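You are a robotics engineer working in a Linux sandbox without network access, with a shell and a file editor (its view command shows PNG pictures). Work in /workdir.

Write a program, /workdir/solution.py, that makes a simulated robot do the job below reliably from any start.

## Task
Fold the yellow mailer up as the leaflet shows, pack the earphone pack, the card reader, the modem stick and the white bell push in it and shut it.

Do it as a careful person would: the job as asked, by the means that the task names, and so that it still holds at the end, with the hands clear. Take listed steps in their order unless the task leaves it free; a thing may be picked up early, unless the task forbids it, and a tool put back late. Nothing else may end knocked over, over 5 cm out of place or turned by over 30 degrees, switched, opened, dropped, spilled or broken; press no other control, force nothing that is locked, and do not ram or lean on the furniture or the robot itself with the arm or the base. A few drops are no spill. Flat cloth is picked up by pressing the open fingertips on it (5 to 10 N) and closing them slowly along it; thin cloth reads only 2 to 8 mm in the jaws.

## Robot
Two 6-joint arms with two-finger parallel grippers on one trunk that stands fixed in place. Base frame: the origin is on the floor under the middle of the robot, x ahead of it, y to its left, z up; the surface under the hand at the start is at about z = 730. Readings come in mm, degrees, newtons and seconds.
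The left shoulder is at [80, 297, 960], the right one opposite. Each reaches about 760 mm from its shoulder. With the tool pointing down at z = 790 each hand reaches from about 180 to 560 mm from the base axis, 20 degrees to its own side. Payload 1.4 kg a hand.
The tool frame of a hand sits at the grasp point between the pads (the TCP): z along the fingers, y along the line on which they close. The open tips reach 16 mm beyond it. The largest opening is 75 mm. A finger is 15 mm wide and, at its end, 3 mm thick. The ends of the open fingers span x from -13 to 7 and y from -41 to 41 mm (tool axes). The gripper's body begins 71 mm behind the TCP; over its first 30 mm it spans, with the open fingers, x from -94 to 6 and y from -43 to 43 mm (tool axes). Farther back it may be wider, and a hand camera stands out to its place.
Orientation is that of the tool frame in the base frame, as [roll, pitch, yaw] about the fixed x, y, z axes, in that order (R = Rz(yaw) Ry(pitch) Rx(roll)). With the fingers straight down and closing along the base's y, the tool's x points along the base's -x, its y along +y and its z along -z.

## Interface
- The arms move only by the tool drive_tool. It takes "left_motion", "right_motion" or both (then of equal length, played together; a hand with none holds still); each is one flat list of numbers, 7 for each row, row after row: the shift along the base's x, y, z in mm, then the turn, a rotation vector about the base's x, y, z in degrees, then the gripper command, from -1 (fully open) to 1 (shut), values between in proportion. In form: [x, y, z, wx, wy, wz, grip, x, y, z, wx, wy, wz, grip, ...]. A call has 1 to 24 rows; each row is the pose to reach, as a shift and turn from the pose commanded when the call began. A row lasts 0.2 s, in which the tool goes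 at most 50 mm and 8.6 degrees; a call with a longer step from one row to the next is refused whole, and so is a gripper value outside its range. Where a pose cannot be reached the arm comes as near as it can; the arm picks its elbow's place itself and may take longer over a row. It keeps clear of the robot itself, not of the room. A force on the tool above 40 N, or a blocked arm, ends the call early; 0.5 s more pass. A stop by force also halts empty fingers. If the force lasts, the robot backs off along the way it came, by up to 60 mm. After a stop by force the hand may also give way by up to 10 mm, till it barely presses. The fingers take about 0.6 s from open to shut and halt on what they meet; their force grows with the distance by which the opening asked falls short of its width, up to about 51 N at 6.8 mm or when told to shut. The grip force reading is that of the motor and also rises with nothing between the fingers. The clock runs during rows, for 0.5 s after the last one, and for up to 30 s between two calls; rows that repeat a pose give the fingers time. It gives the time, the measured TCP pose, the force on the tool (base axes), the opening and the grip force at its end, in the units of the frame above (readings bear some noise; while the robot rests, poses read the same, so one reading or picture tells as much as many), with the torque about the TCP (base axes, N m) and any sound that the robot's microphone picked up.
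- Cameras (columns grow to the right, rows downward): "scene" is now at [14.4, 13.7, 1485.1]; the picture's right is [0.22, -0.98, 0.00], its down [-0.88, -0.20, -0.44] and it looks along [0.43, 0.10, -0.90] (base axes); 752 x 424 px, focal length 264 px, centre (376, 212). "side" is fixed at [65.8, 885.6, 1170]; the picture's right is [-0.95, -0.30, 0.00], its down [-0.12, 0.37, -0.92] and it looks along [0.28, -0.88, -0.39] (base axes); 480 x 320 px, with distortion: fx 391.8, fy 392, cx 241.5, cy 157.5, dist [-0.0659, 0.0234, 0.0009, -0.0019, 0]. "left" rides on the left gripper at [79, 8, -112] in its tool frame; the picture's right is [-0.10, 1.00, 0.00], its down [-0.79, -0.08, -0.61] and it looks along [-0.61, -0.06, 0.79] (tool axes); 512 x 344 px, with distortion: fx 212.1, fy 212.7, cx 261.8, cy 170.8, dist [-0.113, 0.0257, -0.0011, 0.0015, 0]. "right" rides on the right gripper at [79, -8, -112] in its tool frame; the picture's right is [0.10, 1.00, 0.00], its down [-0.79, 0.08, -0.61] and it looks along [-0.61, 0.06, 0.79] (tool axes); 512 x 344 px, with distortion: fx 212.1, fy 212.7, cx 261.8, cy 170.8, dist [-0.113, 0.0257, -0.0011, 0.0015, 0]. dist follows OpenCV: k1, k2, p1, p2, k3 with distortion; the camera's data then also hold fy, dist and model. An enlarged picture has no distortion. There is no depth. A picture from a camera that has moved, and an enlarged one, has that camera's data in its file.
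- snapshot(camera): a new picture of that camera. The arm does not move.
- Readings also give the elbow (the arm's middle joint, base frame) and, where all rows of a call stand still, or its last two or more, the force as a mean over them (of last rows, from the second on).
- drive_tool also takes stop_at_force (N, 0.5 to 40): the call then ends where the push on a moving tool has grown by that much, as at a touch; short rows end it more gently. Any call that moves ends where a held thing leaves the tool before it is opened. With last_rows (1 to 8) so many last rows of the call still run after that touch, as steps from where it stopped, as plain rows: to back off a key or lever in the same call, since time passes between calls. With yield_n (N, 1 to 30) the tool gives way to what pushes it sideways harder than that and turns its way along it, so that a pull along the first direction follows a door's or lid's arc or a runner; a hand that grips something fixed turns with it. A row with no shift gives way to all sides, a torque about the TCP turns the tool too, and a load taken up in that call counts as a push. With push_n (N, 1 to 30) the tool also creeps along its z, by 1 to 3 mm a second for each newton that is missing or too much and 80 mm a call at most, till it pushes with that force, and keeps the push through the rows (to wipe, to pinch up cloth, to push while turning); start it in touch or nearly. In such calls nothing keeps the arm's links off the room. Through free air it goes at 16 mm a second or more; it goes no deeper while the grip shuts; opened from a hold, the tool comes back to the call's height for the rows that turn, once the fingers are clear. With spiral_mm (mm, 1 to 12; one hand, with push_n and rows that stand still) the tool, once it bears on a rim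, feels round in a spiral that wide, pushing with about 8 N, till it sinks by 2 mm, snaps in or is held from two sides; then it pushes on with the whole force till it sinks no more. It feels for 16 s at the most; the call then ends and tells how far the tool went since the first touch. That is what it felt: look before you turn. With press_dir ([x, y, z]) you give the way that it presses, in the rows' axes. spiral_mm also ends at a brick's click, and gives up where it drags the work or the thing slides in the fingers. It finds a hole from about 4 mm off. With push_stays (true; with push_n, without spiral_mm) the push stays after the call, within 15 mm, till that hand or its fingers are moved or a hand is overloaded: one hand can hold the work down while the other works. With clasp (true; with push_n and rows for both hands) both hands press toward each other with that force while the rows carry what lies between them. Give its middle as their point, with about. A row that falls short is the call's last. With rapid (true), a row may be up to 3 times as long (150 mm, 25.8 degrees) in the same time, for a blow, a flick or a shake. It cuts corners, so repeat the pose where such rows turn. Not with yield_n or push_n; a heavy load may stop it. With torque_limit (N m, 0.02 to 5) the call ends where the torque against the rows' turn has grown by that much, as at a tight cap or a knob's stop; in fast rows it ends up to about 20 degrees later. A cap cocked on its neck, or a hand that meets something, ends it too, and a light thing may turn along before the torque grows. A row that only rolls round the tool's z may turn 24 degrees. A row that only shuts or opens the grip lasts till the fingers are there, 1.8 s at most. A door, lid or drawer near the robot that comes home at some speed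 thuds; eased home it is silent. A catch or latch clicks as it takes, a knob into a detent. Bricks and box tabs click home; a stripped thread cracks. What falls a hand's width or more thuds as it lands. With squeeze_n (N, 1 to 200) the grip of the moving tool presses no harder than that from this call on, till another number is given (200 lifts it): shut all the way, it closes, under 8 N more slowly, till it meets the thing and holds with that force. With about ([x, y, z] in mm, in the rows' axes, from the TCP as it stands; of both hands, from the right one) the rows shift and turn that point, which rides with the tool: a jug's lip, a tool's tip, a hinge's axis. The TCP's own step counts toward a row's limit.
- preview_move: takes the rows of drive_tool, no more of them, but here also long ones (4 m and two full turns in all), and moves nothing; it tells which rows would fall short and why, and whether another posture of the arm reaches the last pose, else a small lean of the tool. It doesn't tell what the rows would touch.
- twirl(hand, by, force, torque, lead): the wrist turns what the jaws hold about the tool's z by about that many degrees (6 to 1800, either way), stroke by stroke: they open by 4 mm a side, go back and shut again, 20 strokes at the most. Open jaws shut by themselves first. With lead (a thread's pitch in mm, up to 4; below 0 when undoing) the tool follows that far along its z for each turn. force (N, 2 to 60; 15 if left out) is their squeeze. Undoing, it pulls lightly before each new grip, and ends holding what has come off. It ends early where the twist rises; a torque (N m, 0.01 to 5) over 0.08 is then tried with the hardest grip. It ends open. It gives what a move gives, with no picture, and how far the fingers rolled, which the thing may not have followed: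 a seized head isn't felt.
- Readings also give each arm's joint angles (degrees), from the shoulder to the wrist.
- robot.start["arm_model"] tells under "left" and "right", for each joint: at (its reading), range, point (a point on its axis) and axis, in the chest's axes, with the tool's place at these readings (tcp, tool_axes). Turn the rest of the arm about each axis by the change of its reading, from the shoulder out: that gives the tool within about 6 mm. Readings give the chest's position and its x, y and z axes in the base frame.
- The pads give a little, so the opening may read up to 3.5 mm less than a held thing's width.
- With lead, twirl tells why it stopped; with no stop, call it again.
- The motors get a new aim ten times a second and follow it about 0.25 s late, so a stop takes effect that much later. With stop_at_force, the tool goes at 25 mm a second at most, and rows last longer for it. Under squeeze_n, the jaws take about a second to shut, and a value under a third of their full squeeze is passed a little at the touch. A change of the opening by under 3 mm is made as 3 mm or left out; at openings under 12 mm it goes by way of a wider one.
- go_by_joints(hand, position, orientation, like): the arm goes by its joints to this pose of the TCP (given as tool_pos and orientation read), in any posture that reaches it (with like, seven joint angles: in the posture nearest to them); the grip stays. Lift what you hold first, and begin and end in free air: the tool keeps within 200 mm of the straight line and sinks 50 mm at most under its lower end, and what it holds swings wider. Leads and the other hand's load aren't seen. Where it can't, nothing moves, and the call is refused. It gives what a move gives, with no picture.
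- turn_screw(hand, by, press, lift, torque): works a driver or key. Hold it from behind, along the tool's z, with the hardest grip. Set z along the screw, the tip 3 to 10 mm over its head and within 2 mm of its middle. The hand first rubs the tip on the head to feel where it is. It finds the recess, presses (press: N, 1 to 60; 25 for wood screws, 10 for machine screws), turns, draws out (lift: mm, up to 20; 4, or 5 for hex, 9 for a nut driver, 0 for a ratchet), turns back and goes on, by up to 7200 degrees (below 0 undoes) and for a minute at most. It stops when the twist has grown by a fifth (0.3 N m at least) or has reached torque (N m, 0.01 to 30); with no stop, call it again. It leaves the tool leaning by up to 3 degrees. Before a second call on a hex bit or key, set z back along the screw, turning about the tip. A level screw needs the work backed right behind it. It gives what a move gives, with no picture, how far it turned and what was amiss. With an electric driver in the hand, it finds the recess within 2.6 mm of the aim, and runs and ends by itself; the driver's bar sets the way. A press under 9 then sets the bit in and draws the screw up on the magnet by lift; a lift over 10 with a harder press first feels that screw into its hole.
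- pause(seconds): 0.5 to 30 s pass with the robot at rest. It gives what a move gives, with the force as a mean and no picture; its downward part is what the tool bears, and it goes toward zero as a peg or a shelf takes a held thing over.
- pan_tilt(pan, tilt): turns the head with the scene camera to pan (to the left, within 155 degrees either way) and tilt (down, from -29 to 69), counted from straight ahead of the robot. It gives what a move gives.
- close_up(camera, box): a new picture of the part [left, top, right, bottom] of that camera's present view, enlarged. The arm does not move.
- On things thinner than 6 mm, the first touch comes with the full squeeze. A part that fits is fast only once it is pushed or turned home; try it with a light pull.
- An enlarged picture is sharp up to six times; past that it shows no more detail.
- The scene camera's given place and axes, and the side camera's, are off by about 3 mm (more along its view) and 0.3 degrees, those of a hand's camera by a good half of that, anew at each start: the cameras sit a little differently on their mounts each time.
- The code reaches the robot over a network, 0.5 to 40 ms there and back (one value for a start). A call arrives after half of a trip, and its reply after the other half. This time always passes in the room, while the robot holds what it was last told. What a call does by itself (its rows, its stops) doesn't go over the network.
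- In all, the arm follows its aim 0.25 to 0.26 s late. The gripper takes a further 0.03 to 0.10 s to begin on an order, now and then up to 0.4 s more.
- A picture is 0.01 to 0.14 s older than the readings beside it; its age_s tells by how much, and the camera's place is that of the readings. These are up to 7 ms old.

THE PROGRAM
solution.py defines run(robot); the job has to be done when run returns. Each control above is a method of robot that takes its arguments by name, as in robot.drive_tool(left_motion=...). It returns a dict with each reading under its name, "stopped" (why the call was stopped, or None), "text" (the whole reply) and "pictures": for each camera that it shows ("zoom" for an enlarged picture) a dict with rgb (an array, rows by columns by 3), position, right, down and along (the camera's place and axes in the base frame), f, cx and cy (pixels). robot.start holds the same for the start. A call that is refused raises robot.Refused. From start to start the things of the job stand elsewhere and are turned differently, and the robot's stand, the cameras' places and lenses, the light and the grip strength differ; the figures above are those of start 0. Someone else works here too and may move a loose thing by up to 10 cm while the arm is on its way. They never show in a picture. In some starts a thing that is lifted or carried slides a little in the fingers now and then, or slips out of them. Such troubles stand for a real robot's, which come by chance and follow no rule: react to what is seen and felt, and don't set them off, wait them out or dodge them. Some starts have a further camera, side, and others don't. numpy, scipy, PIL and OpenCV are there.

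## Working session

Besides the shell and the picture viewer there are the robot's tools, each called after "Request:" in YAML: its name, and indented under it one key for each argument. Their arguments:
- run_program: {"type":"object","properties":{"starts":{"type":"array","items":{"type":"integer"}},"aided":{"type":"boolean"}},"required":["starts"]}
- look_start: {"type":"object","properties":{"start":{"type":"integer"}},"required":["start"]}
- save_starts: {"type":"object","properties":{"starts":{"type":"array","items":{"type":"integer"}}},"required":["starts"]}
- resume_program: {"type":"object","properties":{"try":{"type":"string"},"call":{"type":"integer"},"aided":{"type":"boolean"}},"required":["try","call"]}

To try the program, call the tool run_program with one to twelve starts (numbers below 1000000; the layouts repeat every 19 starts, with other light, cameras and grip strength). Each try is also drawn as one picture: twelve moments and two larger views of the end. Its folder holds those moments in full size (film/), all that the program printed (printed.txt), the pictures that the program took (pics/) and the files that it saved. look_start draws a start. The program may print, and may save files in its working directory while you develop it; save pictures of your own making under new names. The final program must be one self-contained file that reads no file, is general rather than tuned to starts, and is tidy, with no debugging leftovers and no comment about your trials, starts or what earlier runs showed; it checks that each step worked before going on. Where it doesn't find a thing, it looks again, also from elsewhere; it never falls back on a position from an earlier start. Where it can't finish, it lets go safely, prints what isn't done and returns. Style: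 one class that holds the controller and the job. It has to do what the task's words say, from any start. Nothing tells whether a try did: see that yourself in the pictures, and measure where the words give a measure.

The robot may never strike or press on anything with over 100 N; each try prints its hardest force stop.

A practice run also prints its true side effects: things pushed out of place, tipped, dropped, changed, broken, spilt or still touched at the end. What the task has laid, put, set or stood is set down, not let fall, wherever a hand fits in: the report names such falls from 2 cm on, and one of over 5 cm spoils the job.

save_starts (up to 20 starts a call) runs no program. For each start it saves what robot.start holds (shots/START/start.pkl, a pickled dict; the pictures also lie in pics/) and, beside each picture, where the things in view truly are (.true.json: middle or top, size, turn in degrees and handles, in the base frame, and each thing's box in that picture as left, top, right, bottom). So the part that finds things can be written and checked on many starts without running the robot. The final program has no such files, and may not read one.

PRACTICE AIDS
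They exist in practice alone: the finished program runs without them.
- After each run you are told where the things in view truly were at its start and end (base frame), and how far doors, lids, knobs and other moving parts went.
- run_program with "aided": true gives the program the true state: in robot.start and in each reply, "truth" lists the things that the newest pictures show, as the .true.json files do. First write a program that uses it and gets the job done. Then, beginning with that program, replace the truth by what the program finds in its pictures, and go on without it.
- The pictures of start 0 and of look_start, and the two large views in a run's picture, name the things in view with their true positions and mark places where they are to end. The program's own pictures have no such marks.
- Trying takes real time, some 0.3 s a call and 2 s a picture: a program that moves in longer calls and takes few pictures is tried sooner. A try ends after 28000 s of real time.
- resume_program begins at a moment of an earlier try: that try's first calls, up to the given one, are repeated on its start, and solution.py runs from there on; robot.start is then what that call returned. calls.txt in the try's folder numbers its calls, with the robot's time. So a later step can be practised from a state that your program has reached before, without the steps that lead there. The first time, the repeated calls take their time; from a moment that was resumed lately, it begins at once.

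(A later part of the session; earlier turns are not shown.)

```bash
cd /workdir && cat src/4_walls.py src/3_hands.py && cat runs/082_start235/printed.txt; cat mk.sh final.sh; ls dev
```

```text
    # ------------------------------------------------------------------ the front and back walls and their ears

    def slide(self, pose):
        """Carry the flat blank over the table, with a fingertip in the notch at each side of its waist."""
        start = self.pose

        def spot(hand, part):
            x, y, yaw = start + part * (pose - start)
            return (rz(yaw) @ [135, 126 * SIDE[hand], 0] + [x, y, 1]) * [1, SIDE[hand], 1]

        def aim(hand, part, drag=0):
            way = unit(spot(hand, part + 0.1) - spot(hand, part))
            yaw = max(SIDE[hand] * (start + part * (pose - start))[2] - 105, -112)
            tilt = 12 * unit(spot(hand, 1) - spot(hand, 0))[0]
            return self.aim(hand, spot(hand, part) + 2 * drag * way, (yaw, tilt, 5), force=drag * way - 4 * Z, pose=np.zeros(3))

        self.press({hand: aim(hand, 0) for hand in HANDS}, 4)
        self.st(LEFT, 'landed'); self.st(RIGHT, 'landed')
        self.adrift.update(HANDS)
        self.move({hand: [aim(hand, part, 5) for part in np.linspace(0, 1, 5)] for hand in HANDS}, speed=0.16, push_n=2)
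        self.pose = pose
        self.st(LEFT, 'slid'); self.st(RIGHT, 'slid')
        self.settle(*HANDS, within=14)
        self.st(LEFT, 'settled'); self.st(RIGHT, 'settled')
        self.let_go(*HANDS)

    def lay_out_pose(self):
        """The nearest pose in which a hand gets at the blank's front edge. Where the table is short, it lies aslant."""
        def nearest(yaw):
            return 232 + 134 * cos(yaw) - 7 * sin(abs(yaw))

        def depth(yaw):
            return 297 * cos(yaw) + 72 * sin(abs(yaw))

        x, y, yaw = self.pose
        self.room = max(self.room, x + depth(yaw))
        if nearest(yaw) - 10 < x < 435 + abs(yaw) and abs(y) < 85:
            return self.pose
        yaw = np.copysign(next((a for a in np.arange(abs(yaw), 50) if nearest(a) + depth(a) <= self.room), 50), yaw)
        return np.array([np.clip(x, nearest(yaw), 410 + abs(yaw)), np.clip(y, -60, 60), yaw])

    def swing_pose(self):
        return np.clip(self.room - 300, 302, WORK_POSE[0]), 0, 0

    def lay_out(self):
        self.until(lambda: self.lay_out_pose() is self.pose, lambda: self.slide(self.lay_out_pose()), 'laying out the blank', 10)

    def pry_front(self, hand, push):
        """Lift the front edge by the grip of a pad on it, so far that the back crease keeps it off the table."""
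        def aim(angle, out=0, push=0, lift=0):
            point, along, inward = on_flap(base_fold(80), angle, 185.8 + out)
            return self.aim(hand, point, (-90, -4 - 0.7 * angle, 0), 65, -1, lift * inward - push * along)

        holding = self.aims[OTHER[hand]]
        self.move({hand: [self.raised(aim(0, -10), 100), self.raised(aim(0, 8), 12)]}, speed=2)
        self.move({hand: [aim(0, 8), aim(0, 8, 0, -3)]}, speed=0.3)
        self.st(hand, 'table', -1)
        self.move(self.braced(hand, [aim(0, 0, 6, -4)], holding), speed=0.3)
        for down in (8, 12, 16, 20):
            self.move(self.braced(hand, [aim(0, 0, 6, -down)], holding), speed=0.3)
            self.st(hand, 'down %d' % down, -1)
            if self.tip(hand, -1)[2] < 0.3:
                break
        self.move(self.braced(hand, [aim(0, 0, push, -down)], holding), speed=0.35, wait=1)
        self.st(hand, 'pushed %d' % push, -1)
        for path, speed in (([aim(0, 0, push, -2), aim(1, 0, push), aim(5, 0, push, 1), aim(12, 0, push, 1.5)], 0.17),
                            ([aim(angle, 0, push, 1.5) for angle in (20, 27, 34)], 0.2)):
            self.move(self.braced(hand, path, holding), speed=speed)
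            self.st(hand, 'lift', -1)
            if np.linalg.norm(self.tip(hand, -1) - base_fold(80).point) < 171.3:
                self.move(self.braced(hand, [self.raised(self.aims[hand], 30)], holding))
                raise Unfinished('the edge slipped off the finger')
        self.move(self.braced(hand, [aim(26, 0, 0.8 * push), aim(18, 0, 0.5 * push), aim(13, 0, 1), aim(11, 14)], holding),
                  speed=0.5)
        self.st(hand, 'off', -1)

    def on_front(self, hand, base, wall, push=0, y=45, pose=None, lean=20):
        """A pinch on the front wall, with the base swung up about the back crease and the wall at this angle to the table."""
        hinge = on_flap(base_fold(y), base, 123, -CARD / 2)[0]
        point = on_flap(Fold(hinge, -X, Z), wall, 35, -CARD / 2)[0]
        return self.aim(hand, point, (-90, wall - 90, lean), force=-push * Z, pose=pose)

    def lift_front(self, hand, push):
        """Get a finger under the front edge, take the front wall by its faces and stand it up."""
        def hook(angle, tilt, depth, opening, push=0, out=0):
            point = on_flap(base_fold(76), angle, 185.8 + out)[0]
            aim = self.aim(hand, point, (-90, -tilt, 20), opening, -1, push * (cos(tilt) * X + sin(tilt) * Z))
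            return self.backed_off(aim, -depth)._replace(force=aim.force)

        self.hold(OTHER[hand], 108, 25, (-90, 12, 35))
        if self.angles['back'] < 7:
            self.pry_front(hand, push)
        else:
            self.move({hand: [self.raised(hook(12, 20, 16, 45), 90), self.raised(hook(12, 20, 16, 45, out=14), 40)]}, speed=2)
        self.move({hand: [hook(angle, 20, 16, 45, out=14) for angle in (12, 8, 7, 6.2, 5.5)]
                   + [hook(5.5, 20, 16, 45), hook(6.5, 20, 16, 45, 2.5)]}, speed=0.6)
        self.st(hand, 'hook', -1)
        self.move({hand: [hook(13, 32, 20, 36, 3), hook(20, 44, 25, 28, 3), hook(27, 54, 29, 20, 2.5)]}, speed=0.6)
        self.st(hand, 'shelf', -1)
        self.shut_on_card(hand, self.on_front(hand, 26, 34, -2, 66))
        self.st(hand, 'pinched')
        self.angles.update(front=50, back=10)
        self.move({hand: [self.on_front(hand, base, wall, push, 66)
                          for base, wall, push in ((23, 52, 0), (16, 70, 2), (8, 84, 3), (0, 92, 4))]}, speed=0.7)
        self.st(hand, 'stood')
        self.let_go(OTHER[hand])
        self.park(OTHER[hand])

    def carry(self, hand, pose, y):
        """Take the mailer to another pose by the pinch on its front wall, which is lifted just off the table."""
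        start, self.pose = self.pose, np.array(pose, float)
        lift = np.clip(self.tip(hand)[2] - 30, 4, 14)
        self.move({hand: [self.raised(self.on_front(hand, 0, 90, 0, y, start + part * (self.pose - start)), lift)
                          for part in np.linspace(0, 1, 5)]}, speed=0.7)
        self.settle(hand)
        self.move({hand: self.raised(self.aims[hand], -9)._replace(force=self.aims[hand].force)}, speed=0.2)
        self.st(hand, 'carried')

    def start_walls(self, hand, push):
        """Break in the front crease, and the back crease by swinging the base up against the held back wall."""
        if self.angles['front'] < 35:
            self.lift_front(hand, push)
        else:
            self.pinch(hand, self.on_front(hand, 0, max(self.angles['front'], 62), 0, 66))
        self.carry(hand, self.swing_pose(), 66)
        self.hold(OTHER[hand], 108, 25, (-90, 12, 35))
        self.move({hand: [self.on_front(hand, base, 90, 0, 66) for base in (15, 30, 45, 60, 73, 85)]}, wait=8)
        self.st(hand, 'swung')
        self.angles.update(front=56, back=28)
        self.move({hand: [self.on_front(hand, base, 90, 0, 66) for base in (70, 55, 40, 28)]})
        self.st(hand, 'eased')
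        self.let_go(OTHER[hand])
        self.park(OTHER[hand])
        self.move({hand: self.on_front(hand, 12, 90, 0, 66)}, speed=0.7)
        self.move({hand: self.on_front(hand, 0, 90, 1, 66)}, speed=0.2)
        self.carry(hand, WORK_POSE, 66)
        self.move({hand: [self.on_front(hand, 0, wall, 3, 66) for wall in (100, 110, 110, 110, 90, 62)]})
        self.unpinch(hand)

    def crease_back(self):
        """Push the back wall over by the root of a wing, where the finger is clear of the lid."""
        self.hold(RIGHT, 0, 195, (-90, 0, 35), FULL)
        first = min(self.angles['back'] - 11, 36)
        self.angles['back'] = 78
        self.crease(LEFT, wall_fold(1, 104), [(first, 184, -90, 2, 45), (first + 2, 160, -90, 2, 45), (40, 156, -90, 4, 45),
                                              (90, 150, -90, 4, 40), (141, 135, -90, 5, 40)], 1.5, 55, 1)
        self.let_go(RIGHT)

    def crease_front(self):
        self.hold(RIGHT, 14, 62, (-90, -4, 35))
        first = min(self.angles['front'] - 25, 45)
        self.angles['front'] = 80
        keys = [(first, 56, -90, -12, 20), (60, 50, -90, -12, 20), (142, 48, -90, -7, 20)]
        self.crease(LEFT, wall_fold(-1, 50), keys, 5, 35, -1)
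        self.let_go(RIGHT)

    def fold_ears(self, hand):
        self.hold(OTHER[hand], 0, 195, (-90, 0, 35), FULL)
        for wall, end, height, keys in (
                ('front', -1, 27, [(-25, 48, -90, 0, 50), (20, 52, -90, 0, 50), (60, 52, -90, 0, 45),
                                   (100, 46, -90, 0, 30), (156, 42, -90, 5, 15)]),
                ('back', 1, 40, [(-25, 45, -90, -10, 60), (40, 45, -90, -15, 55), (158, 42, -90, -20, 10)])):
            name = f'{hand} {wall} ear'
            if self.angles[name] < 80:
                self.angles[name] = 90
                self.crease(hand, ear_fold(end, self.angles[wall], height), keys, 1.5)
        self.let_go(OTHER[hand])

    def raise_walls(self):
        def start():
            if self.angles['front'] < 35:
                self.lay_out()
            self.mark('slid')
            self.start_walls(LEFT if self.pose[2] < 0 else RIGHT, next(pushes) + abs(self.pose[2]) / 25)

        pushes = itertools.cycle((13.2, 14.7, 12))
        self.until(lambda: self.angles['front'] > 35 and self.angles['back'] > 17, start, 'starting the walls', 14)
        self.mark('started')
        self.until(lambda: self.angles['back'] > 65, self.crease_back, 'creasing the back wall')
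        self.until(lambda: self.angles['front'] > 70, self.crease_front, 'creasing the front wall')

    def turn_in_ears(self):
        for hand in HANDS:
            self.until(lambda: min(self.angles[f'{hand} {wall} ear'] for wall in ('front', 'back')) >= 80,
                       lambda: self.fold_ears(hand), f'folding the {hand} ears')

    # ------------------------------------------------------------------ ways of handling card

    @staticmethod
    def raised(aim, height):
        return aim._replace(point=aim.point + height * Z, force=np.zeros(3))

    @staticmethod
    def backed_off(aim, distance):
        return aim._replace(point=aim.point - distance * aim.rotation[:, 2], force=np.zeros(3))

    @staticmethod
    def above(aim, distance):
        """Backed off along the fingers, but no nearer to the robot's own body."""
        way = np.maximum(-distance * aim.rotation[:, 2], [0, -np.inf, 0])
        return aim._replace(point=aim.point + way, force=np.zeros(3))

    def standing_on(self, aim):
        """The aim raised so that the lowest corner of the fingertips, not their middle, comes to its height."""
        return self.raised(aim, 6.5 * abs(aim.rotation[2, 0]) + (aim.opening / 2 + 3) * abs(aim.rotation[2, 1]))

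    def settle(self, *hands, within=3, most=5):
        """Lean harder toward the aims until the fingertips have got there, as seen from above."""
        given = {hand: self.aims[hand].force for hand in hands}
        for _ in range(4):
            misses = {hand: self.miss(hand) * [1, 1, 0] for hand in hands}
            if max(np.linalg.norm(miss) for miss in misses.values()) < within:
                break
            self.move({hand: self.aims[hand]._replace(
                force=np.clip(self.aims[hand].force + 0.25 * miss, given[hand] - most, given[hand] + most))
                for hand, miss in misses.items()}, speed=0.3)

    def press(self, aims, push):
        """Come down gently and press toward the table."""
        self.move({hand: [self.above(aim, 110), self.above(aim, 30), self.raised(aim, 10)]
                   for hand, aim in aims.items()}, speed=2)
        self.move({hand: self.raised(aim, -2) for hand, aim in aims.items()}, speed=0.2)
        self.move({hand: aim._replace(force=-push * Z) for hand, aim in aims.items()}, speed=0.6)

    def hold(self, hand, x, y, angles, opening=0):
        self.press({hand: self.standing_on(self.aim(hand, (x, y, CARD), angles, opening))}, 19)
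        self.st(hand, 'hold')

    @staticmethod
    def braced(hand, path, holding):
        """Paths for both hands: one works, and the other pushes back from where it holds the mailer."""
        return {hand: path, OTHER[hand]: [holding._replace(force=holding.force - 0.75 * aim.force * [1, 1, 0]) for aim in path]}

    def let_go(self, *hands):
        aims = {hand: self.aims[hand] for hand in hands}
        self.move({hand: [aim._replace(force=aim.force * part) for part in (0.5, 0.2)]
                   + [self.raised(aim, 6), self.above(aim, 30), self.above(aim, 110)] for hand, aim in aims.items()})

    def shut_on_card(self, hand, aim):
        self.move({hand: aim._replace(opening=0)}, wait=4)
        if self.now[hand + '_opening'] < 1:
            raise Unfinished('the fingers closed beside the card')

    def pinch(self, hand, aim):
        """Come along a wall from its free edge and take it by its faces."""
        aim = aim._replace(opening=36)
        self.move({hand: [self.above(aim, 130), self.backed_off(aim, 55)]}, speed=2)
        self.move({hand: aim})
        self.shut_on_card(hand, aim)

    def unpinch(self, hand):
        aim = self.raised(self.aims[hand], 0)
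        self.move({hand: aim}, speed=0.5)
        self.move({hand: aim._replace(opening=30)}, wait=2)
        self.move({hand: [self.backed_off(self.aims[hand], 50), self.above(self.aims[hand], 100)]})

    def crease(self, hand, fold, keys, push, opening=0, finger=0):
        """Fold a flap right over with a fingertip, keep it there until the crease has set, and let it come back.

        keys: rows of the fold's angle, the fingertip's distance from the crease and the hand's three angles.
        """
        keys = np.array(keys, float)

        def aim(angle, lead=(0, 0)):
            radius, *angles = (np.interp(angle, keys[:, 0], column) for column in keys.T[1:])
            point, along, inward = on_flap(fold, angle, radius)
            return self.aim(hand, point, angles, opening, finger, lead[0] * along + lead[1] * inward)

        first, last = keys[[0, -1], 0]
        self.move({hand: [self.above(aim(first), 110), self.above(aim(first), 40)]}, speed=2)
        self.move({hand: aim(first)})
        lead, asked, wanted, reached = np.array([0, push], float), first, first + 25, [-180] * 3
        for _ in range(16):
            self.move({hand: [aim(key, lead) for key in keys[:, 0] if asked < key < wanted] + [aim(wanted, lead)]}, speed=0.7)
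            out, up = np.array([fold.outward, fold.up]) @ (self.tip(hand, finger) - fold.point)
            radius = np.hypot(out, up)
            angle = (np.degrees(np.arctan2(up, out) + CARD / 2 / radius) + 90) % 360 - 90
            if angle > last - 3 or angle < reached[-3] + 4:
                break
            reached.append(angle)
            miss = np.array([np.interp(wanted, keys[:, 0], keys[:, 1]) - radius, radius * np.radians(wanted - angle)])
            lead, asked, wanted = np.clip(lead + 0.12 * miss, [-3, 0], [3, 2 * push + 2]), wanted, min(angle + 20, last + 2)
        self.st(hand, 'creased %.0f r%.0f %s' % (angle, radius, lead), finger)
        self.call('pause', seconds=6)
        self.move({hand: [aim(back) for back in np.linspace(angle, angle / 2 - 8, 6)]}, speed=0.8)
        self.move({hand: self.backed_off(self.aims[hand], 100)}, speed=1.5)

    def park(self, *hands):
        self.move({hand: self.parked(hand) for hand in hands}, speed=2)
        for hand in self.adrift.intersection(hands):
            self.rest_exactly(hand)

    def clear_hands(self):
        """Let go of the mailer wherever the hands are, and take them away."""
        for hand in sorted(HANDS, key=lambda hand: -self.true_tool(hand)[0][2]):
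            aim = self.aims[hand]
            if self.now[hand + '_opening'] > 1:
                aim = aim._replace(opening=max(aim.opening, self.now[hand + '_opening'] + 6, 24))
            for path in ([self.raised(aim, 2)] * 3 + [self.above(aim, 45)], self.raised(self.above(aim, 70), 60)):
                with contextlib.suppress(Unfinished):
                    self.move({hand: path}, squeeze_n=200)
        self.park(*HANDS)

    def until(self, done, step, what, tries=3):
        """Do a step, and do it again if the camera does not show that it has worked."""
        for _ in range(tries):
            if done():
                return
            try:
                step()
                self.park(*HANDS)
            except Unfinished as trouble:
                print(f'{what}: {trouble}')
                self.clear_hands()
            self.look()
        if not done():
            raise Unfinished(f'{what} did not work')

starting the walls: the edge slipped off the finger
Stopped: creasing the back wall did not work. Not done: the front and back walls, the ears, the side walls, packing, shutting the lid.
#!/bin/bash
# mk.sh EXPERIMENT [RUN MARK]
cd /workdir; cat src/*.py dev/h.py dev/$1.py > solution.py
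if [ -n "$2" ]; then python3 - $2 $3 $4 <<'P'
import sys,glob,pickle,base64
d=glob.glob('/workdir/runs/'+sys.argv[1]+'*')[0];m=pickle.load(open(d+'/log.pkl','rb'))['marks'][sys.argv[2]]
if len(sys.argv)>3:m['n']=int(sys.argv[3]);m['loose']=1
open('/workdir/solution.py','a').write('RESUME=%r\n'%base64.b64encode(pickle.dumps(m)));print(d.split('/')[-1],m['n'])
P
fi
python3 -c "import solution"
#!/bin/bash
# builds the clean solution.py
cd /workdir; cat src/*.py | grep -vE '^\s*self\.(st|note|mark)\(' > solution.py; python3 -c "import solution"; wc -l solution.py
base.py
e1.py
e2.py
h.py
res.py
s1.py
s2.py
s3.py
vis.py
x1.py
x2.py
x3.py
x4.py
x5.py
x6.py
x7.py
x8.py
x9.py
xp.py
y1.py
y2.py
y3.py
y4.py
z0.py
z1.py
z2.body
z2.py
```

```bash
cd /workdir && ./mk.sh s1 && cat dev/h.py dev/s1.py && cat src/8_run.py && cat f.sh
```

```text
# ======================= dev harness =======================
ab=lambda k:''.join(w[0] for w in k.split()[:-1])+k.split()[-1][:2]
import os,pickle,builtins,time,traceback,base64
np.set_printoptions(precision=1,suppress=True,linewidth=200)
RESUME=None
class Dev(MailerJob):
    KEEP=('pose','angles','scene_error','arm','aims','ordered','joints','slack')
    MORE=('off','A','adrift','clicks','loose_tabs','seated','room','laid_in','TT')
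    def __init__(s,robot):
        s.out=open('out.txt','w');s.pics={};s.TT={};s.n=0;s.log=[];s.marks={};s.T=robot.start.get('truth');s.t0=time.time()
        super().__init__(robot)
        if RESUME:
            d=pickle.loads(base64.b64decode(RESUME));s.n=d.pop('n');d['aims']={h:Aim(*a) for h,a in d['aims'].items()};d['things']={h:Sighting(*a) for h,a in d.get('things',{}).items()};s.__dict__.update(d)
            s.ignored=cv2.imdecode(np.frombuffer(d['ign'],np.uint8),0) if d.get('ign') else np.zeros((424,752),np.uint8)
            s.scene=s.with_colours({**d['scene'],'rgb':np.zeros((424,752,3),np.uint8)})
    def p(s,*a): builtins.print(s.n,*a,file=s.out,flush=True)
    def keep(s,pic,tag):
        f='p%03d%s'%(s.n,tag);cv2.imwrite(f+'.jpg',pic['rgb'][:,:,::-1],[cv2.IMWRITE_JPEG_QUALITY,98,cv2.IMWRITE_JPEG_SAMPLING_FACTOR,cv2.IMWRITE_JPEG_SAMPLING_FACTOR_444])
        s.pics[f]={k:v for k,v in pic.items() if np.ndim(v)<2}|{'jpg':open(f+'.jpg','rb').read()};os.remove(f+'.jpg');return f
    def sg(s,n,g):
        if not g:return 'None'
        t=s.TT.get(n);return '%.2f(%d,%d,%d)%s'%(g.score,g.x,g.y,g.yaw,'S'*(g.size!=THINGS[n].size))+('e(%d,%d,%d)'%(g.x-t['centre'][0],g.y-t['centre'][1],(g.yaw-t['yaw']+90)%180-90) if t else '')
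    def note(s,*a):
        if a[0]=='look':
            s.log[-1]['pic']=s.keep(a[1],'look');M,A=s.truth()
            e=' '.join('%s=%.0f/%.0f'%(ab(k),s.angles[k],A[k]) for k in sorted(s.fresh) if abs(s.angles[k]-A[k])>5 and not(k[-3:]in('top','ner') and A[k]>78))
            d=s.pose-[*M['centre'][:2],M['yaw']+90] if M else 0
            s.p('look',np.round(d).astype(int),'d%.2f'%a[2] if a[2]>.18 else '',s.tru(),'!!'+e if e else '')
        elif a[0]=='seen':s.p('seen',a[1][0],s.sg(a[1],a[2]),s.sg(a[1],a[3]),np.round(a[4]),a[5])
        elif a[0]=='packed':
            g=s.things[a[1]];c=s.in_box(g)
            if s.boxed(g) and len(s.laid_in)<4 or a[1][0]=='e' and s.boxed(g):s.p('packed',a[1][0],s.sg(a[1],g),np.round([c[:,0].min(),c[:,0].max(),c[:,1].min(),c[:,1].max()]))
        else:s.log.append(dict(n=s.n,kind='note',a=a))
    def trued(s,c):
        p=super().trued(c);s.log[-1]['pic']=s.keep(p,c);return p
    def plan_view(s,c,around=None):
        s.close=around;r=super().plan_view(c,around);s.close=None;return r
    def enlarged(s,pts):
        p=super().enlarged(pts)
        if getattr(s,'close',0):s.log[-1]['pic']=s.keep(p,'close')
        return p
    def state(s):
        d={k:pickle.loads(pickle.dumps(getattr(s,k))) for k in s.KEEP+getattr(s,'MORE',()) if k!='aims' and hasattr(s,k)}
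        d['aims']={h:tuple(a) for h,a in s.aims.items()};d['things']={h:tuple(a) for h,a in s.things.items()};d['n']=s.n;d['ign']=s.ignored is not None and cv2.imencode('.png',s.ignored)[1].tobytes()
        d['scene']=s.scene and {k:v for k,v in s.scene.items() if np.ndim(v)<2};return d
    def mark(s,name): s.marks[name]=s.state();s.p('==',name,'t=%.0f'%s.now['clock'],s.tru())
    def call(s,control,**a):
        r=super().call(control,**a);s.n+=1
        if r.get('truth'):s.T=r['truth'];s.truth()
        s.log.append(dict(n=s.n,kind=control,camera=a.get('camera'),now={k:v for k,v in s.now.items() if k not in('pictures','text','truth','arm_model')},truth=r.get('truth'),pose=s.pose.copy(),angles=dict(s.angles),scene_error=s.scene_error.copy(),arm=dict(s.arm)))
        bad=[r[k] for k in r if 'out of reach' in k]
        if r.get('stopped') or bad:
            s.p('STOP',str(r['stopped'])[:85],str(bad)[:130])
        if r.get('heard'):s.p('HEARD',r['heard'])
        return r
    def truth(s):
        A=s.__dict__.setdefault('A',{});M=None;s.fresh=set()
        for t in s.T or []:
            if t['name']=='yellow mailer':M=t
            elif t['name'] in THINGS:s.TT[t['name']]=t
            elif 'now' in t:k=t['name'][14:].replace('wall top','top').replace(' wall','').replace('lid wing','wing').replace('tuck ','');A[k]=t['now'];s.fresh.add(k)
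        return M,A
    def tru(s):
        M,A=s.truth()
        o=f"M{[int(c) for c in M['centre']]},{M['yaw']+90:.0f},t{M.get('tilt',0):.0f} " if M else ''
        return o+' '.join(''.join(w[0] for w in k.split()[:-1])+k.split()[-1][:2]+'=%.0f'%v for k,v in sorted(A.items()) if abs(v)>.7 and k in s.fresh and not any(w in k for w in getattr(s,'mute',())))
    def st(s,h,tag='',f=0):
        if getattr(s,'peek',0):s.snapshot(h)
        s.p(tag,h[0],s.tip(h,f),'F',(rz(-s.pose[2])@s.now[h+'_contact_force']*[1,SIDE[h],1]).round().astype(int),'o%.0f'%s.now[h+'_opening'],s.tru())
    def cheat(s):
        s.over((60,0,50),330);M,A=s.truth()
        if not hasattr(s,'off'):s.off=s.pose-[*M['centre'][:2],M['yaw']+90]
        if M:s.pose=np.array([*M['centre'][:2],M['yaw']+90])+s.off
        s.angles.update(A);s.fresh=set(A);s.p('look',s.pose,s.tru())
    def W(s,pt): return rz(s.pose[2])@np.array(pt,float)+[*s.pose[:2],TABLE]
    def over(s,pt=(30,0,50),w=260): return s.enlarged(s.W(pt)+np.array([[0,w,0],[0,-w,0]]))
    def sidecam(s,pt=(0,0,60),w=200):
        if not hasattr(s,'sc'):s.sc=s.snapshot('side')
        c=project(s.sc,s.W(pt));a=w*s.sc['f']/((s.W(pt)-s.sc['position'])@s.sc['along']);h=np.array([a,a*2/3]);c=np.clip(c,h,[480,320]-h)
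        s.call('close_up',camera='side',box=np.r_[c-h,c+h].round().astype(int).tolist())
    def save(s): pickle.dump(dict(log=s.log,marks=s.marks,pics=s.pics),open('log.pkl','wb'))
def run(robot):
    s=Dev(robot);globals()['print']=s.p
    try:
        if getattr(s,'loose',0):
            for h in HANDS:s.take_reading(h);s.rest_exactly(h)
        experiment(s)
    except Unfinished as e: s.p('UNFINISHED',e)
    except Exception: s.p(traceback.format_exc()[-900:])
    s.p('end t=%.0f real=%.0f'%(s.now['clock'],time.time()-s.t0));s.save()
def tipcam(s,h,f,w=22):
    if not hasattr(s,'hc'):s.hc={}
    if h not in s.hc:s.hc[h]=(s.snapshot(h),s.read_tool(h))
    pic,(p,R)=s.hc[h];c=project(pic,p+R@[0,SIDE[h]*f*s.now[h+'_opening']/2,14])
    s.call('close_up',camera=h,box=np.r_[c-[w*1.5,w],c+[w*1.5,w]].round().astype(int).tolist())

def job(s,first=0,last=9):
    for i,(name,step) in list(enumerate(s.steps()))[first:last+1]:
        step();s.mark('s%d'%i)
def preview(s,h,aims):
    keep=(s.joints[h].copy(),s.slack[h].copy());p,R=s.ordered[h];rows=[]
    for a in aims:
        at,to=s.order(h,a);rows+=[float(v) for v in(*(at-p),*rotvec(to@R.T),1-2*a.opening/FULL)]
    s.joints[h],s.slack[h]=keep
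    return s.robot.preview_move(**{h+'_motion':rows})['text']
def experiment(s):
    job(s)
    # ------------------------------------------------------------------ the job

    def prepare(self):
        self.adrift.update(HANDS)
        self.park(*HANDS)
        self.survey()
        self.calibrate()
        self.park(*HANDS)

    def steps(self):
        return [('finding the mailer', self.prepare), ('making room', self.clear_table),
                ('the front and back walls', self.raise_walls), ('the ears', self.turn_in_ears),
                ('the side walls', self.raise_sides), ('packing', self.pack), ('shutting the lid', self.shut)]

    def run(self):
        steps = self.steps()
        try:
            while steps:
                steps[0][1]()
                del steps[0]
        except Unfinished as trouble:
            with contextlib.suppress(Unfinished):
                self.clear_hands()
            print(f'Stopped: {trouble}. Not done: {", ".join(name for name, _ in steps)}.')
        else:
            print('The mailer is folded, packed and shut.')


def run(robot):
    MailerJob(robot).run()
#!/bin/bash
./l.sh $1 $2 $3 260 | grep -v "left the tool" | sed -E 's/ [lr][bf]ea=[0-9/]+//g; s/ [lr]ou=90//g; s/ !!([lr][bf]ea=[0-9/]+)?/ !!/; s/,73[0-9]\]/]/' | sed -E "${4:-s/x/x/}" | cut -c1-140
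```

Request:
run_program:
  starts: [214,235]
  aided: true

```text
start 214: the program ran to its end; ended at 832 s after 582 calls; force stops 0; side effects: none; picture: runs/083_start214/film.png
truly, at the start (base frame, mm): yellow mailer middle [239.0, -113.0, 731.0], turned -128.0 degrees; earphone pack middle [518.0, -387.0, 738.0], turned 145.0 degrees; yellow mailer inside top [242.0, -115.0, 733.0], turned -128.0 degrees; card reader middle [185.0, -451.0, 738.0], turned 27.0 degrees; modem stick middle [391.0, 305.0, 738.0], turned -120.0 degrees; white bell push middle [287.0, 239.0, 739.0], turned -66.0 degrees; yellow mailer left front ear middle [243.0, 40.0, 731.0], turned to -0.0 degrees (shut 90.0, open 0.0); yellow mailer right lid wing middle [317.0, -314.0, 731.0], turned to 0.0 degrees (shut 90.0, open 0.0); yellow mailer lid middle [384.0, -227.0, 731.0], turned to -0.0 degrees (shut 90.0, open 0.0); yellow mailer left outer wall middle [320.0, -11.0, 731.0], turned to 0.0 degrees (shut 90.0, open 0.0); yellow mailer left wall top middle [341.0, 17.0, 731.0], turned to 0.0 degrees (shut 90.0, open 0.0); yellow mailer back wall middle [312.0, -171.0, 731.0], turned to -0.0 degrees (shut 90.0, open 0.0); yellow mailer left inner wall middle [362.0, 43.0, 731.0], turned to 0.0 degrees (shut 90.0, open 0.0); yellow mailer right back ear middle [236.0, -266.0, 731.0], turned to 0.0 degrees (shut 90.0, open 0.0); yellow mailer tuck flap middle [453.0, -281.0, 731.0], turned to -0.0 degrees (shut 90.0, open 0.0); yellow mailer front wall middle [166.0, -56.0, 731.0], turned to 0.0 degrees (shut 90.0, open 0.0)
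truly, at the end (base frame, mm): yellow mailer middle [414.0, -1.0, 731.0], turned -91.0 degrees; earphone pack middle [407.0, -36.0, 741.0], turned -91.0 degrees; yellow mailer inside top [418.0, -1.0, 733.0], turned -91.0 degrees; card reader middle [409.0, 39.0, 741.0], turned 90.0 degrees; modem stick middle [459.0, 47.0, 741.0], turned 91.0 degrees; white bell push middle [453.0, -45.0, 742.0], turned -88.0 degrees; yellow mailer right wall top middle [413.0, -96.0, 795.0], turned to 89.0 degrees (shut 90.0, open 0.0); yellow mailer left wall top middle [415.0, 94.0, 795.0], turned to 88.3 degrees (shut 90.0, open 0.0); yellow mailer left front ear middle [380.0, 94.0, 762.0], turned to 89.5 degrees (shut 90.0, open 0.0); yellow mailer right outer wall middle [413.0, -100.0, 763.0], turned to 89.6 degrees (shut 90.0, open 0.0); yellow mailer right inner wall middle [413.0, -93.0, 764.0], turned to 90.4 degrees (shut 90.0, open 0.0); yellow mailer left outer wall middle [415.0, 97.0, 763.0], turned to 89.6 degrees (shut 90.0, open 0.0); yellow mailer right lid wing middle [413.0, -86.0, 769.0], turned to 95.6 degrees (shut 90.0, open 0.0); yellow mailer left inner wall middle [415.0, 90.0, 764.0], turned to 91.1 degrees (shut 90.0, open 0.0); yellow mailer left lid wing middle [415.0, 84.0, 769.0], turned to 95.3 degrees (shut 90.0, open 0.0); yellow mailer right back ear middle [446.0, -97.0, 761.0], turned to 89.6 degrees (shut 90.0, open 0.0)
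truly, parts that move: yellow mailer left front ear turns from 90 (shut) to 0 (open) degrees: -0 at the start, -6.5 to 158.4 on the way, 89.5 at the end; yellow mailer right lid wing turns from 90 (shut) to 0 (open) degrees: 0 at the start, 0 to 162.7 on the way, 95.6 at the end; yellow mailer lid turns from 90 (shut) to 0 (open) degrees: -0 at the start, -4.7 to 91 on the way, 91 at the end; yellow mailer left outer wall turns from 90 (shut) to 0 (open) degrees: 0 at the start, -0.2 to 90.5 on the way, 89.6 at the end; yellow mailer left wall top turns from 90 (shut) to 0 (open) degrees: 0 at the start, -0.2 to 89.4 on the way, 88.3 at the end; yellow mailer back wall turns from 90 (shut) to 0 (open) degrees: -0 at the start, -0 to 91.2 on the way, 91.2 at the end; yellow mailer left inner wall turns from 90 (shut) to 0 (open) degrees: 0 at the start, 0 to 107.6 on the way, 91.1 at the end; yellow mailer right back ear turns from 90 (shut) to 0 (open) degrees: 0 at the start, -3.5 to 156 on the way, 89.6 at the end

start 235: the program ran to its end; ended at 891 s after 617 calls; force stops 0; side effects: none; picture: runs/083_start235/film.png
truly, at the start (base frame, mm): yellow mailer middle [236.0, -48.0, 731.0], turned -115.0 degrees; earphone pack middle [321.0, -312.0, 738.0], turned -74.0 degrees; yellow mailer inside top [240.0, -50.0, 733.0], turned -115.0 degrees; card reader middle [200.0, -342.0, 738.0], turned -95.0 degrees; modem stick middle [410.0, 236.0, 738.0], turned 118.0 degrees; white bell push middle [465.0, 358.0, 739.0], turned 92.0 degrees; yellow mailer left outer wall middle [290.0, 70.0, 731.0], turned to 0.0 degrees (shut 90.0, open 0.0); yellow mailer left wall top middle [305.0, 102.0, 731.0], turned to 0.0 degrees (shut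 90.0, open 0.0); yellow mailer left front ear middle [204.0, 101.0, 731.0], turned to -0.0 degrees (shut 90.0, open 0.0); yellow mailer left inner wall middle [319.0, 133.0, 731.0], turned to 0.0 degrees (shut 90.0, open 0.0); yellow mailer left back ear middle [371.0, 25.0, 731.0], turned to 0.0 degrees (shut 90.0, open 0.0); yellow mailer right back ear middle [269.0, -197.0, 731.0], turned to 0.0 degrees (shut 90.0, open 0.0); yellow mailer front wall middle [152.0, -9.0, 731.0], turned to 0.0 degrees (shut 90.0, open 0.0); yellow mailer back wall middle [321.0, -87.0, 731.0], turned to -0.0 degrees (shut 90.0, open 0.0); yellow mailer right lid wing middle [359.0, -225.0, 731.0], turned to 0.0 degrees (shut 90.0, open 0.0); yellow mailer right outer wall middle [182.0, -166.0, 731.0], turned to 0.0 degrees (shut 90.0, open 0.0)
truly, at the end (base frame, mm): yellow mailer middle [412.0, 3.0, 731.0], turned -91.0 degrees; earphone pack middle [404.0, -35.0, 741.0], turned 89.0 degrees; yellow mailer inside top [416.0, 3.0, 733.0], turned -91.0 degrees; card reader middle [406.0, 41.0, 741.0], turned -90.0 degrees; modem stick middle [449.0, 50.0, 741.0], turned 93.0 degrees; white bell push middle [454.0, -44.0, 742.0], turned 89.0 degrees; yellow mailer left wall top middle [412.0, 98.0, 795.0], turned to 89.3 degrees (shut 90.0, open 0.0); yellow mailer left front ear middle [378.0, 98.0, 762.0], turned to 89.5 degrees (shut 90.0, open 0.0); yellow mailer left outer wall middle [412.0, 101.0, 763.0], turned to 89.6 degrees (shut 90.0, open 0.0); yellow mailer right wall top middle [411.0, -92.0, 795.0], turned to 89.0 degrees (shut 90.0, open 0.0); yellow mailer right front ear middle [376.0, -92.0, 762.0], turned to 89.5 degrees (shut 90.0, open 0.0); yellow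 mailer left inner wall middle [412.0, 94.0, 764.0], turned to 90.0 degrees (shut 90.0, open 0.0); yellow mailer right outer wall middle [411.0, -96.0, 763.0], turned to 89.6 degrees (shut 90.0, open 0.0); yellow mailer left lid wing middle [413.0, 86.0, 769.0], turned to 98.5 degrees (shut 90.0, open 0.0); yellow mailer right inner wall middle [411.0, -88.0, 764.0], turned to 90.3 degrees (shut 90.0, open 0.0); yellow mailer left back ear middle [446.0, 98.0, 761.0], turned to 89.6 degrees (shut 90.0, open 0.0)
truly, parts that move: yellow mailer left outer wall turns from 90 (shut) to 0 (open) degrees: 0 at the start, -0.5 to 90.6 on the way, 89.6 at the end; yellow mailer left wall top turns from 90 (shut) to 0 (open) degrees: 0 at the start, -0.2 to 90.4 on the way, 89.3 at the end; yellow mailer left front ear turns from 90 (shut) to 0 (open) degrees: -0 at the start, -8.3 to 156.3 on the way, 89.5 at the end; yellow mailer left inner wall turns from 90 (shut) to 0 (open) degrees: 0 at the start, 0 to 111 on the way, 90 at the end; yellow mailer left back ear turns from 90 (shut) to 0 (open) degrees: 0 at the start, -0.7 to 151.2 on the way, 89.6 at the end; yellow mailer right back ear turns from 90 (shut) to 0 (open) degrees: 0 at the start, -0.3 to 157.5 on the way, 89.5 at the end; yellow mailer front wall turns from 90 (shut) to 0 (open) degrees: 0 at the start, -0.1 to 138.8 on the way, 89.2 at the end; yellow mailer back wall turns from 90 (shut) to 0 (open) degrees: -0 at the start, -0 to 91.2 on the way, 91.2 at the end
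```

```bash
cd /workdir && ls runs/082_start235/pics | grep -v json | tr '\n' ' '; echo; cut -c1-110 runs/082_start235/calls.txt | awk 'NR>60' | awk '{printf "%s | ", $0} END {print ""}' | cut -c1-7000
```

```text
000_left.png 000_right.png 000_scene.png 000_side.png 005_scene.png 006_zoom.png 008_left.png 009_right.png 012_left.png 013_right.png 015_left.png 016_right.png 019_left.png 020_right.png 022_left.png 023_right.png 025_left.png 026_right.png 029_left.png 030_right.png 032_left.png 033_right.png 035_scene.png 036_zoom.png 037_zoom.png 038_scene.png 039_left.png 040_right.png 042_scene.png 043_left.png 044_right.png 046_scene.png 047_left.png 048_right.png 050_zoom.png 051_zoom.png 052_zoom.png 053_scene.png 054_left.png 055_right.png 057_scene.png 058_left.png 059_right.png 061_scene.png 062_left.png 063_right.png 065_zoom.png 066_scene.png 071_right.png 090_zoom.png 091_zoom.png 092_zoom.png 093_scene.png 098_left.png 115_zoom.png 116_zoom.png 134_zoom.png 146_zoom.png 161_zoom.png 176_zoom.png 198_zoom.png 246_zoom.png 265_zoom.png 284_zoom.png 304_zoom.png 
61 43.9 s drive_tool | 62 43.9 s close_up | 63 44.1 s snapshot | 64 44.2 s preview_move | 65 44.2 s preview_move | 66 46.7 s drive_tool | 67 47.8 s drive_tool | 68 47.8 s snapshot | 69 49.0 s drive_tool | 70 49.7 s drive_tool | 71 50.8 s drive_tool | 72 55.1 s drive_tool | 73 56.3 s drive_tool | 74 57.6 s drive_tool | 75 58.9 s drive_tool | 76 60.2 s drive_tool | 77 61.0 s drive_tool | 78 62.3 s drive_tool | 79 63.8 s drive_tool | 80 65.1 s drive_tool | 81 66.1 s drive_tool | 82 68.4 s drive_tool | 83 68.4 s close_up | 84 69.4 s close_up | 85 69.6 s close_up | 86 69.8 s snapshot | 87 69.9 s preview_move | 88 69.9 s preview_move | 89 71.6 s drive_tool | 90 72.8 s drive_tool | 91 72.8 s snapshot | 92 73.8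 s drive_tool | 93 75.0 s drive_tool | 94 79.3 s drive_tool | 95 80.4 s drive_tool | 96 81.7 s drive_tool | 97 83.3 s drive_tool | 98 84.6 s drive_tool | 99 85.9 s drive_tool | 100 87.4 s drive_tool | 101 88.8 s drive_tool | 102 89.7 s drive_tool | 103 91.7 s drive_tool | 104 91.7 s close_up | 105 92.7 s close_up | 106 96.0 s drive_tool | 107 96.9 s drive_tool | 108 97.6 s drive_tool | 109 103.0 s drive_tool | 110 104.9 s drive_tool | 111 106.0 s drive_tool | 112 107.6 s drive_tool | 113 108.3 s drive_tool | 114 109.2 s drive_tool | 115 111.2 s drive_tool | 116 113.7 s drive_tool | 117 114.5 s go_by_joints | 118 115.2 s go_by_joints | 119 115.2 s close_up | 120 119.3 s drive_tool | 121 120.2 s drive_tool | 122 121.0 s drive_tool | 123 125.6 s drive_tool | 124 126.5 s drive_tool | 125 128.5 s drive_tool | 126 131.1 s drive_tool | 127 131.9 s go_by_joints | 128 132.6 s go_by_joints | 129 132.6 s close_up | 130 136.8 s drive_tool | 131 137.7 s drive_tool | 132 138.4 s drive_tool | 133 141.4 s drive_tool | 134 142.5 s drive_tool | 135 143.2 s drive_tool | 136 143.9 s drive_tool | 137 144.7 s drive_tool | 138 146.6 s drive_tool | 139 149.2 s drive_tool | 140 149.9 s go_by_joints | 141 150.6 s go_by_joints | 142 150.6 s close_up | 143 154.7 s drive_tool | 144 155.8 s drive_tool | 145 156.6 s drive_tool | 146 159.5 s drive_tool | 147 160.7 s drive_tool | 148 161.4 s drive_tool | 149 162.1 s drive_tool | 150 162.8 s drive_tool | 151 164.8 s drive_tool | 152 167.3 s drive_tool | 153 168.1 s go_by_joints | 154 168.8 s go_by_joints | 155 168.8 s close_up | 156 171.9 s drive_tool | 157 172.8 s drive_tool | 158 174.1 s drive_tool | 159 177.2 s drive_tool | 160 178.3 s drive_tool | 161 179.6 s drive_tool | 162 180.8 s drive_tool | 163 181.7 s drive_tool | 164 183.2 s drive_tool | 165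 186.8 s drive_tool | 166 190.3 s drive_tool | 167 191.2 s drive_tool | 168 192.8 s drive_tool | 169 193.9 s drive_tool | 170 195.8 s drive_tool | 171 197.0 s drive_tool | 172 199.6 s drive_tool | 173 200.8 s drive_tool | 174 200.8 s close_up | 175 203.9 s drive_tool | 176 204.8 s drive_tool | 177 206.1 s drive_tool | 178 209.0 s drive_tool | 179 210.3 s drive_tool | 180 211.6 s drive_tool | 181 212.8 s drive_tool | 182 213.7 s drive_tool | 183 215.2 s drive_tool | 184 218.9 s drive_tool | 185 222.4 s drive_tool | 186 224.6 s drive_tool | 187 227.7 s drive_tool | 188 230.4 s drive_tool | 189 231.9 s drive_tool | 190 235.7 s drive_tool | 191 237.8 s drive_tool | 192 239.3 s drive_tool | 193 242.5 s drive_tool | 194 243.2 s drive_tool | 195 244.1 s drive_tool | 196 246.8 s drive_tool | 197 247.8 s drive_tool | 198 249.1 s drive_tool | 199 253.0 s drive_tool | 200 254.9 s drive_tool | 201 257.1 s drive_tool | 202 259.2 s drive_tool | 203 260.1 s drive_tool | 204 261.7 s drive_tool | 205 263.2 s drive_tool | 206 264.3 s drive_tool | 207 265.2 s drive_tool | 208 266.1 s drive_tool | 209 267.2 s drive_tool | 210 268.1 s drive_tool | 211 271.7 s drive_tool | 212 272.4 s drive_tool | 213 273.6 s drive_tool | 214 274.9 s drive_tool | 215 277.2 s drive_tool | 216 277.2 s close_up | 217 280.9 s drive_tool | 218 281.8 s drive_tool | 219 283.2 s drive_tool | 220 285.8 s drive_tool | 221 286.7 s drive_tool | 222 288.4 s drive_tool | 223 289.6 s drive_tool | 224 290.7 s drive_tool | 225 291.8 s drive_tool | 226 292.9 s drive_tool | 227 294.1 s drive_tool | 228 300.6 s pause | 229 303.3 s drive_tool | 230 304.4 s drive_tool | 231 306.6 s drive_tool | 232 308.7 s drive_tool | 233 308.7 s close_up | 234 312.5 s drive_tool | 235 313.4 s drive_tool | 236 314.7 s drive_tool | 237 317.3 s drive_tool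 | 238 318.2 s drive_tool | 239 319.9 s drive_tool | 240 321.0 s drive_tool | 241 322.1 s drive_tool | 242 323.4 s drive_tool | 243 324.7 s drive_tool | 244 325.8 s drive_tool | 245 327.0 s drive_tool | 246 333.5 s pause | 247 336.2 s drive_tool | 248 337.3 s drive_tool | 249 339.5 s drive_tool | 250 341.6 s drive_tool | 251 341.6 s close_up | 252 345.4 s drive_tool | 253 346.3 s drive_tool | 254 347.6 s drive_tool | 255 350.1 s drive_tool | 256 351.1 s drive_tool | 257 352.8 s drive_tool | 258 353.9 s drive_tool | 259 355.0 s drive_tool | 260 356.1 s drive_tool | 261 357.5 s drive_tool | 262 358.8 s drive_tool | 263 360.1 s drive_tool | 264 366.6 s pause | 265 369.4 s drive_tool | 266 370.5 s drive_tool | 267 372.6 s drive_tool | 268 374.8 s drive_tool | 269 374.8 s close_up | 270 377.3 s drive_tool | 271 378.4 s drive_tool | 272 379.9 s drive_tool | 273 381.0 s drive_tool | 274 382.2 s drive_tool | 
```

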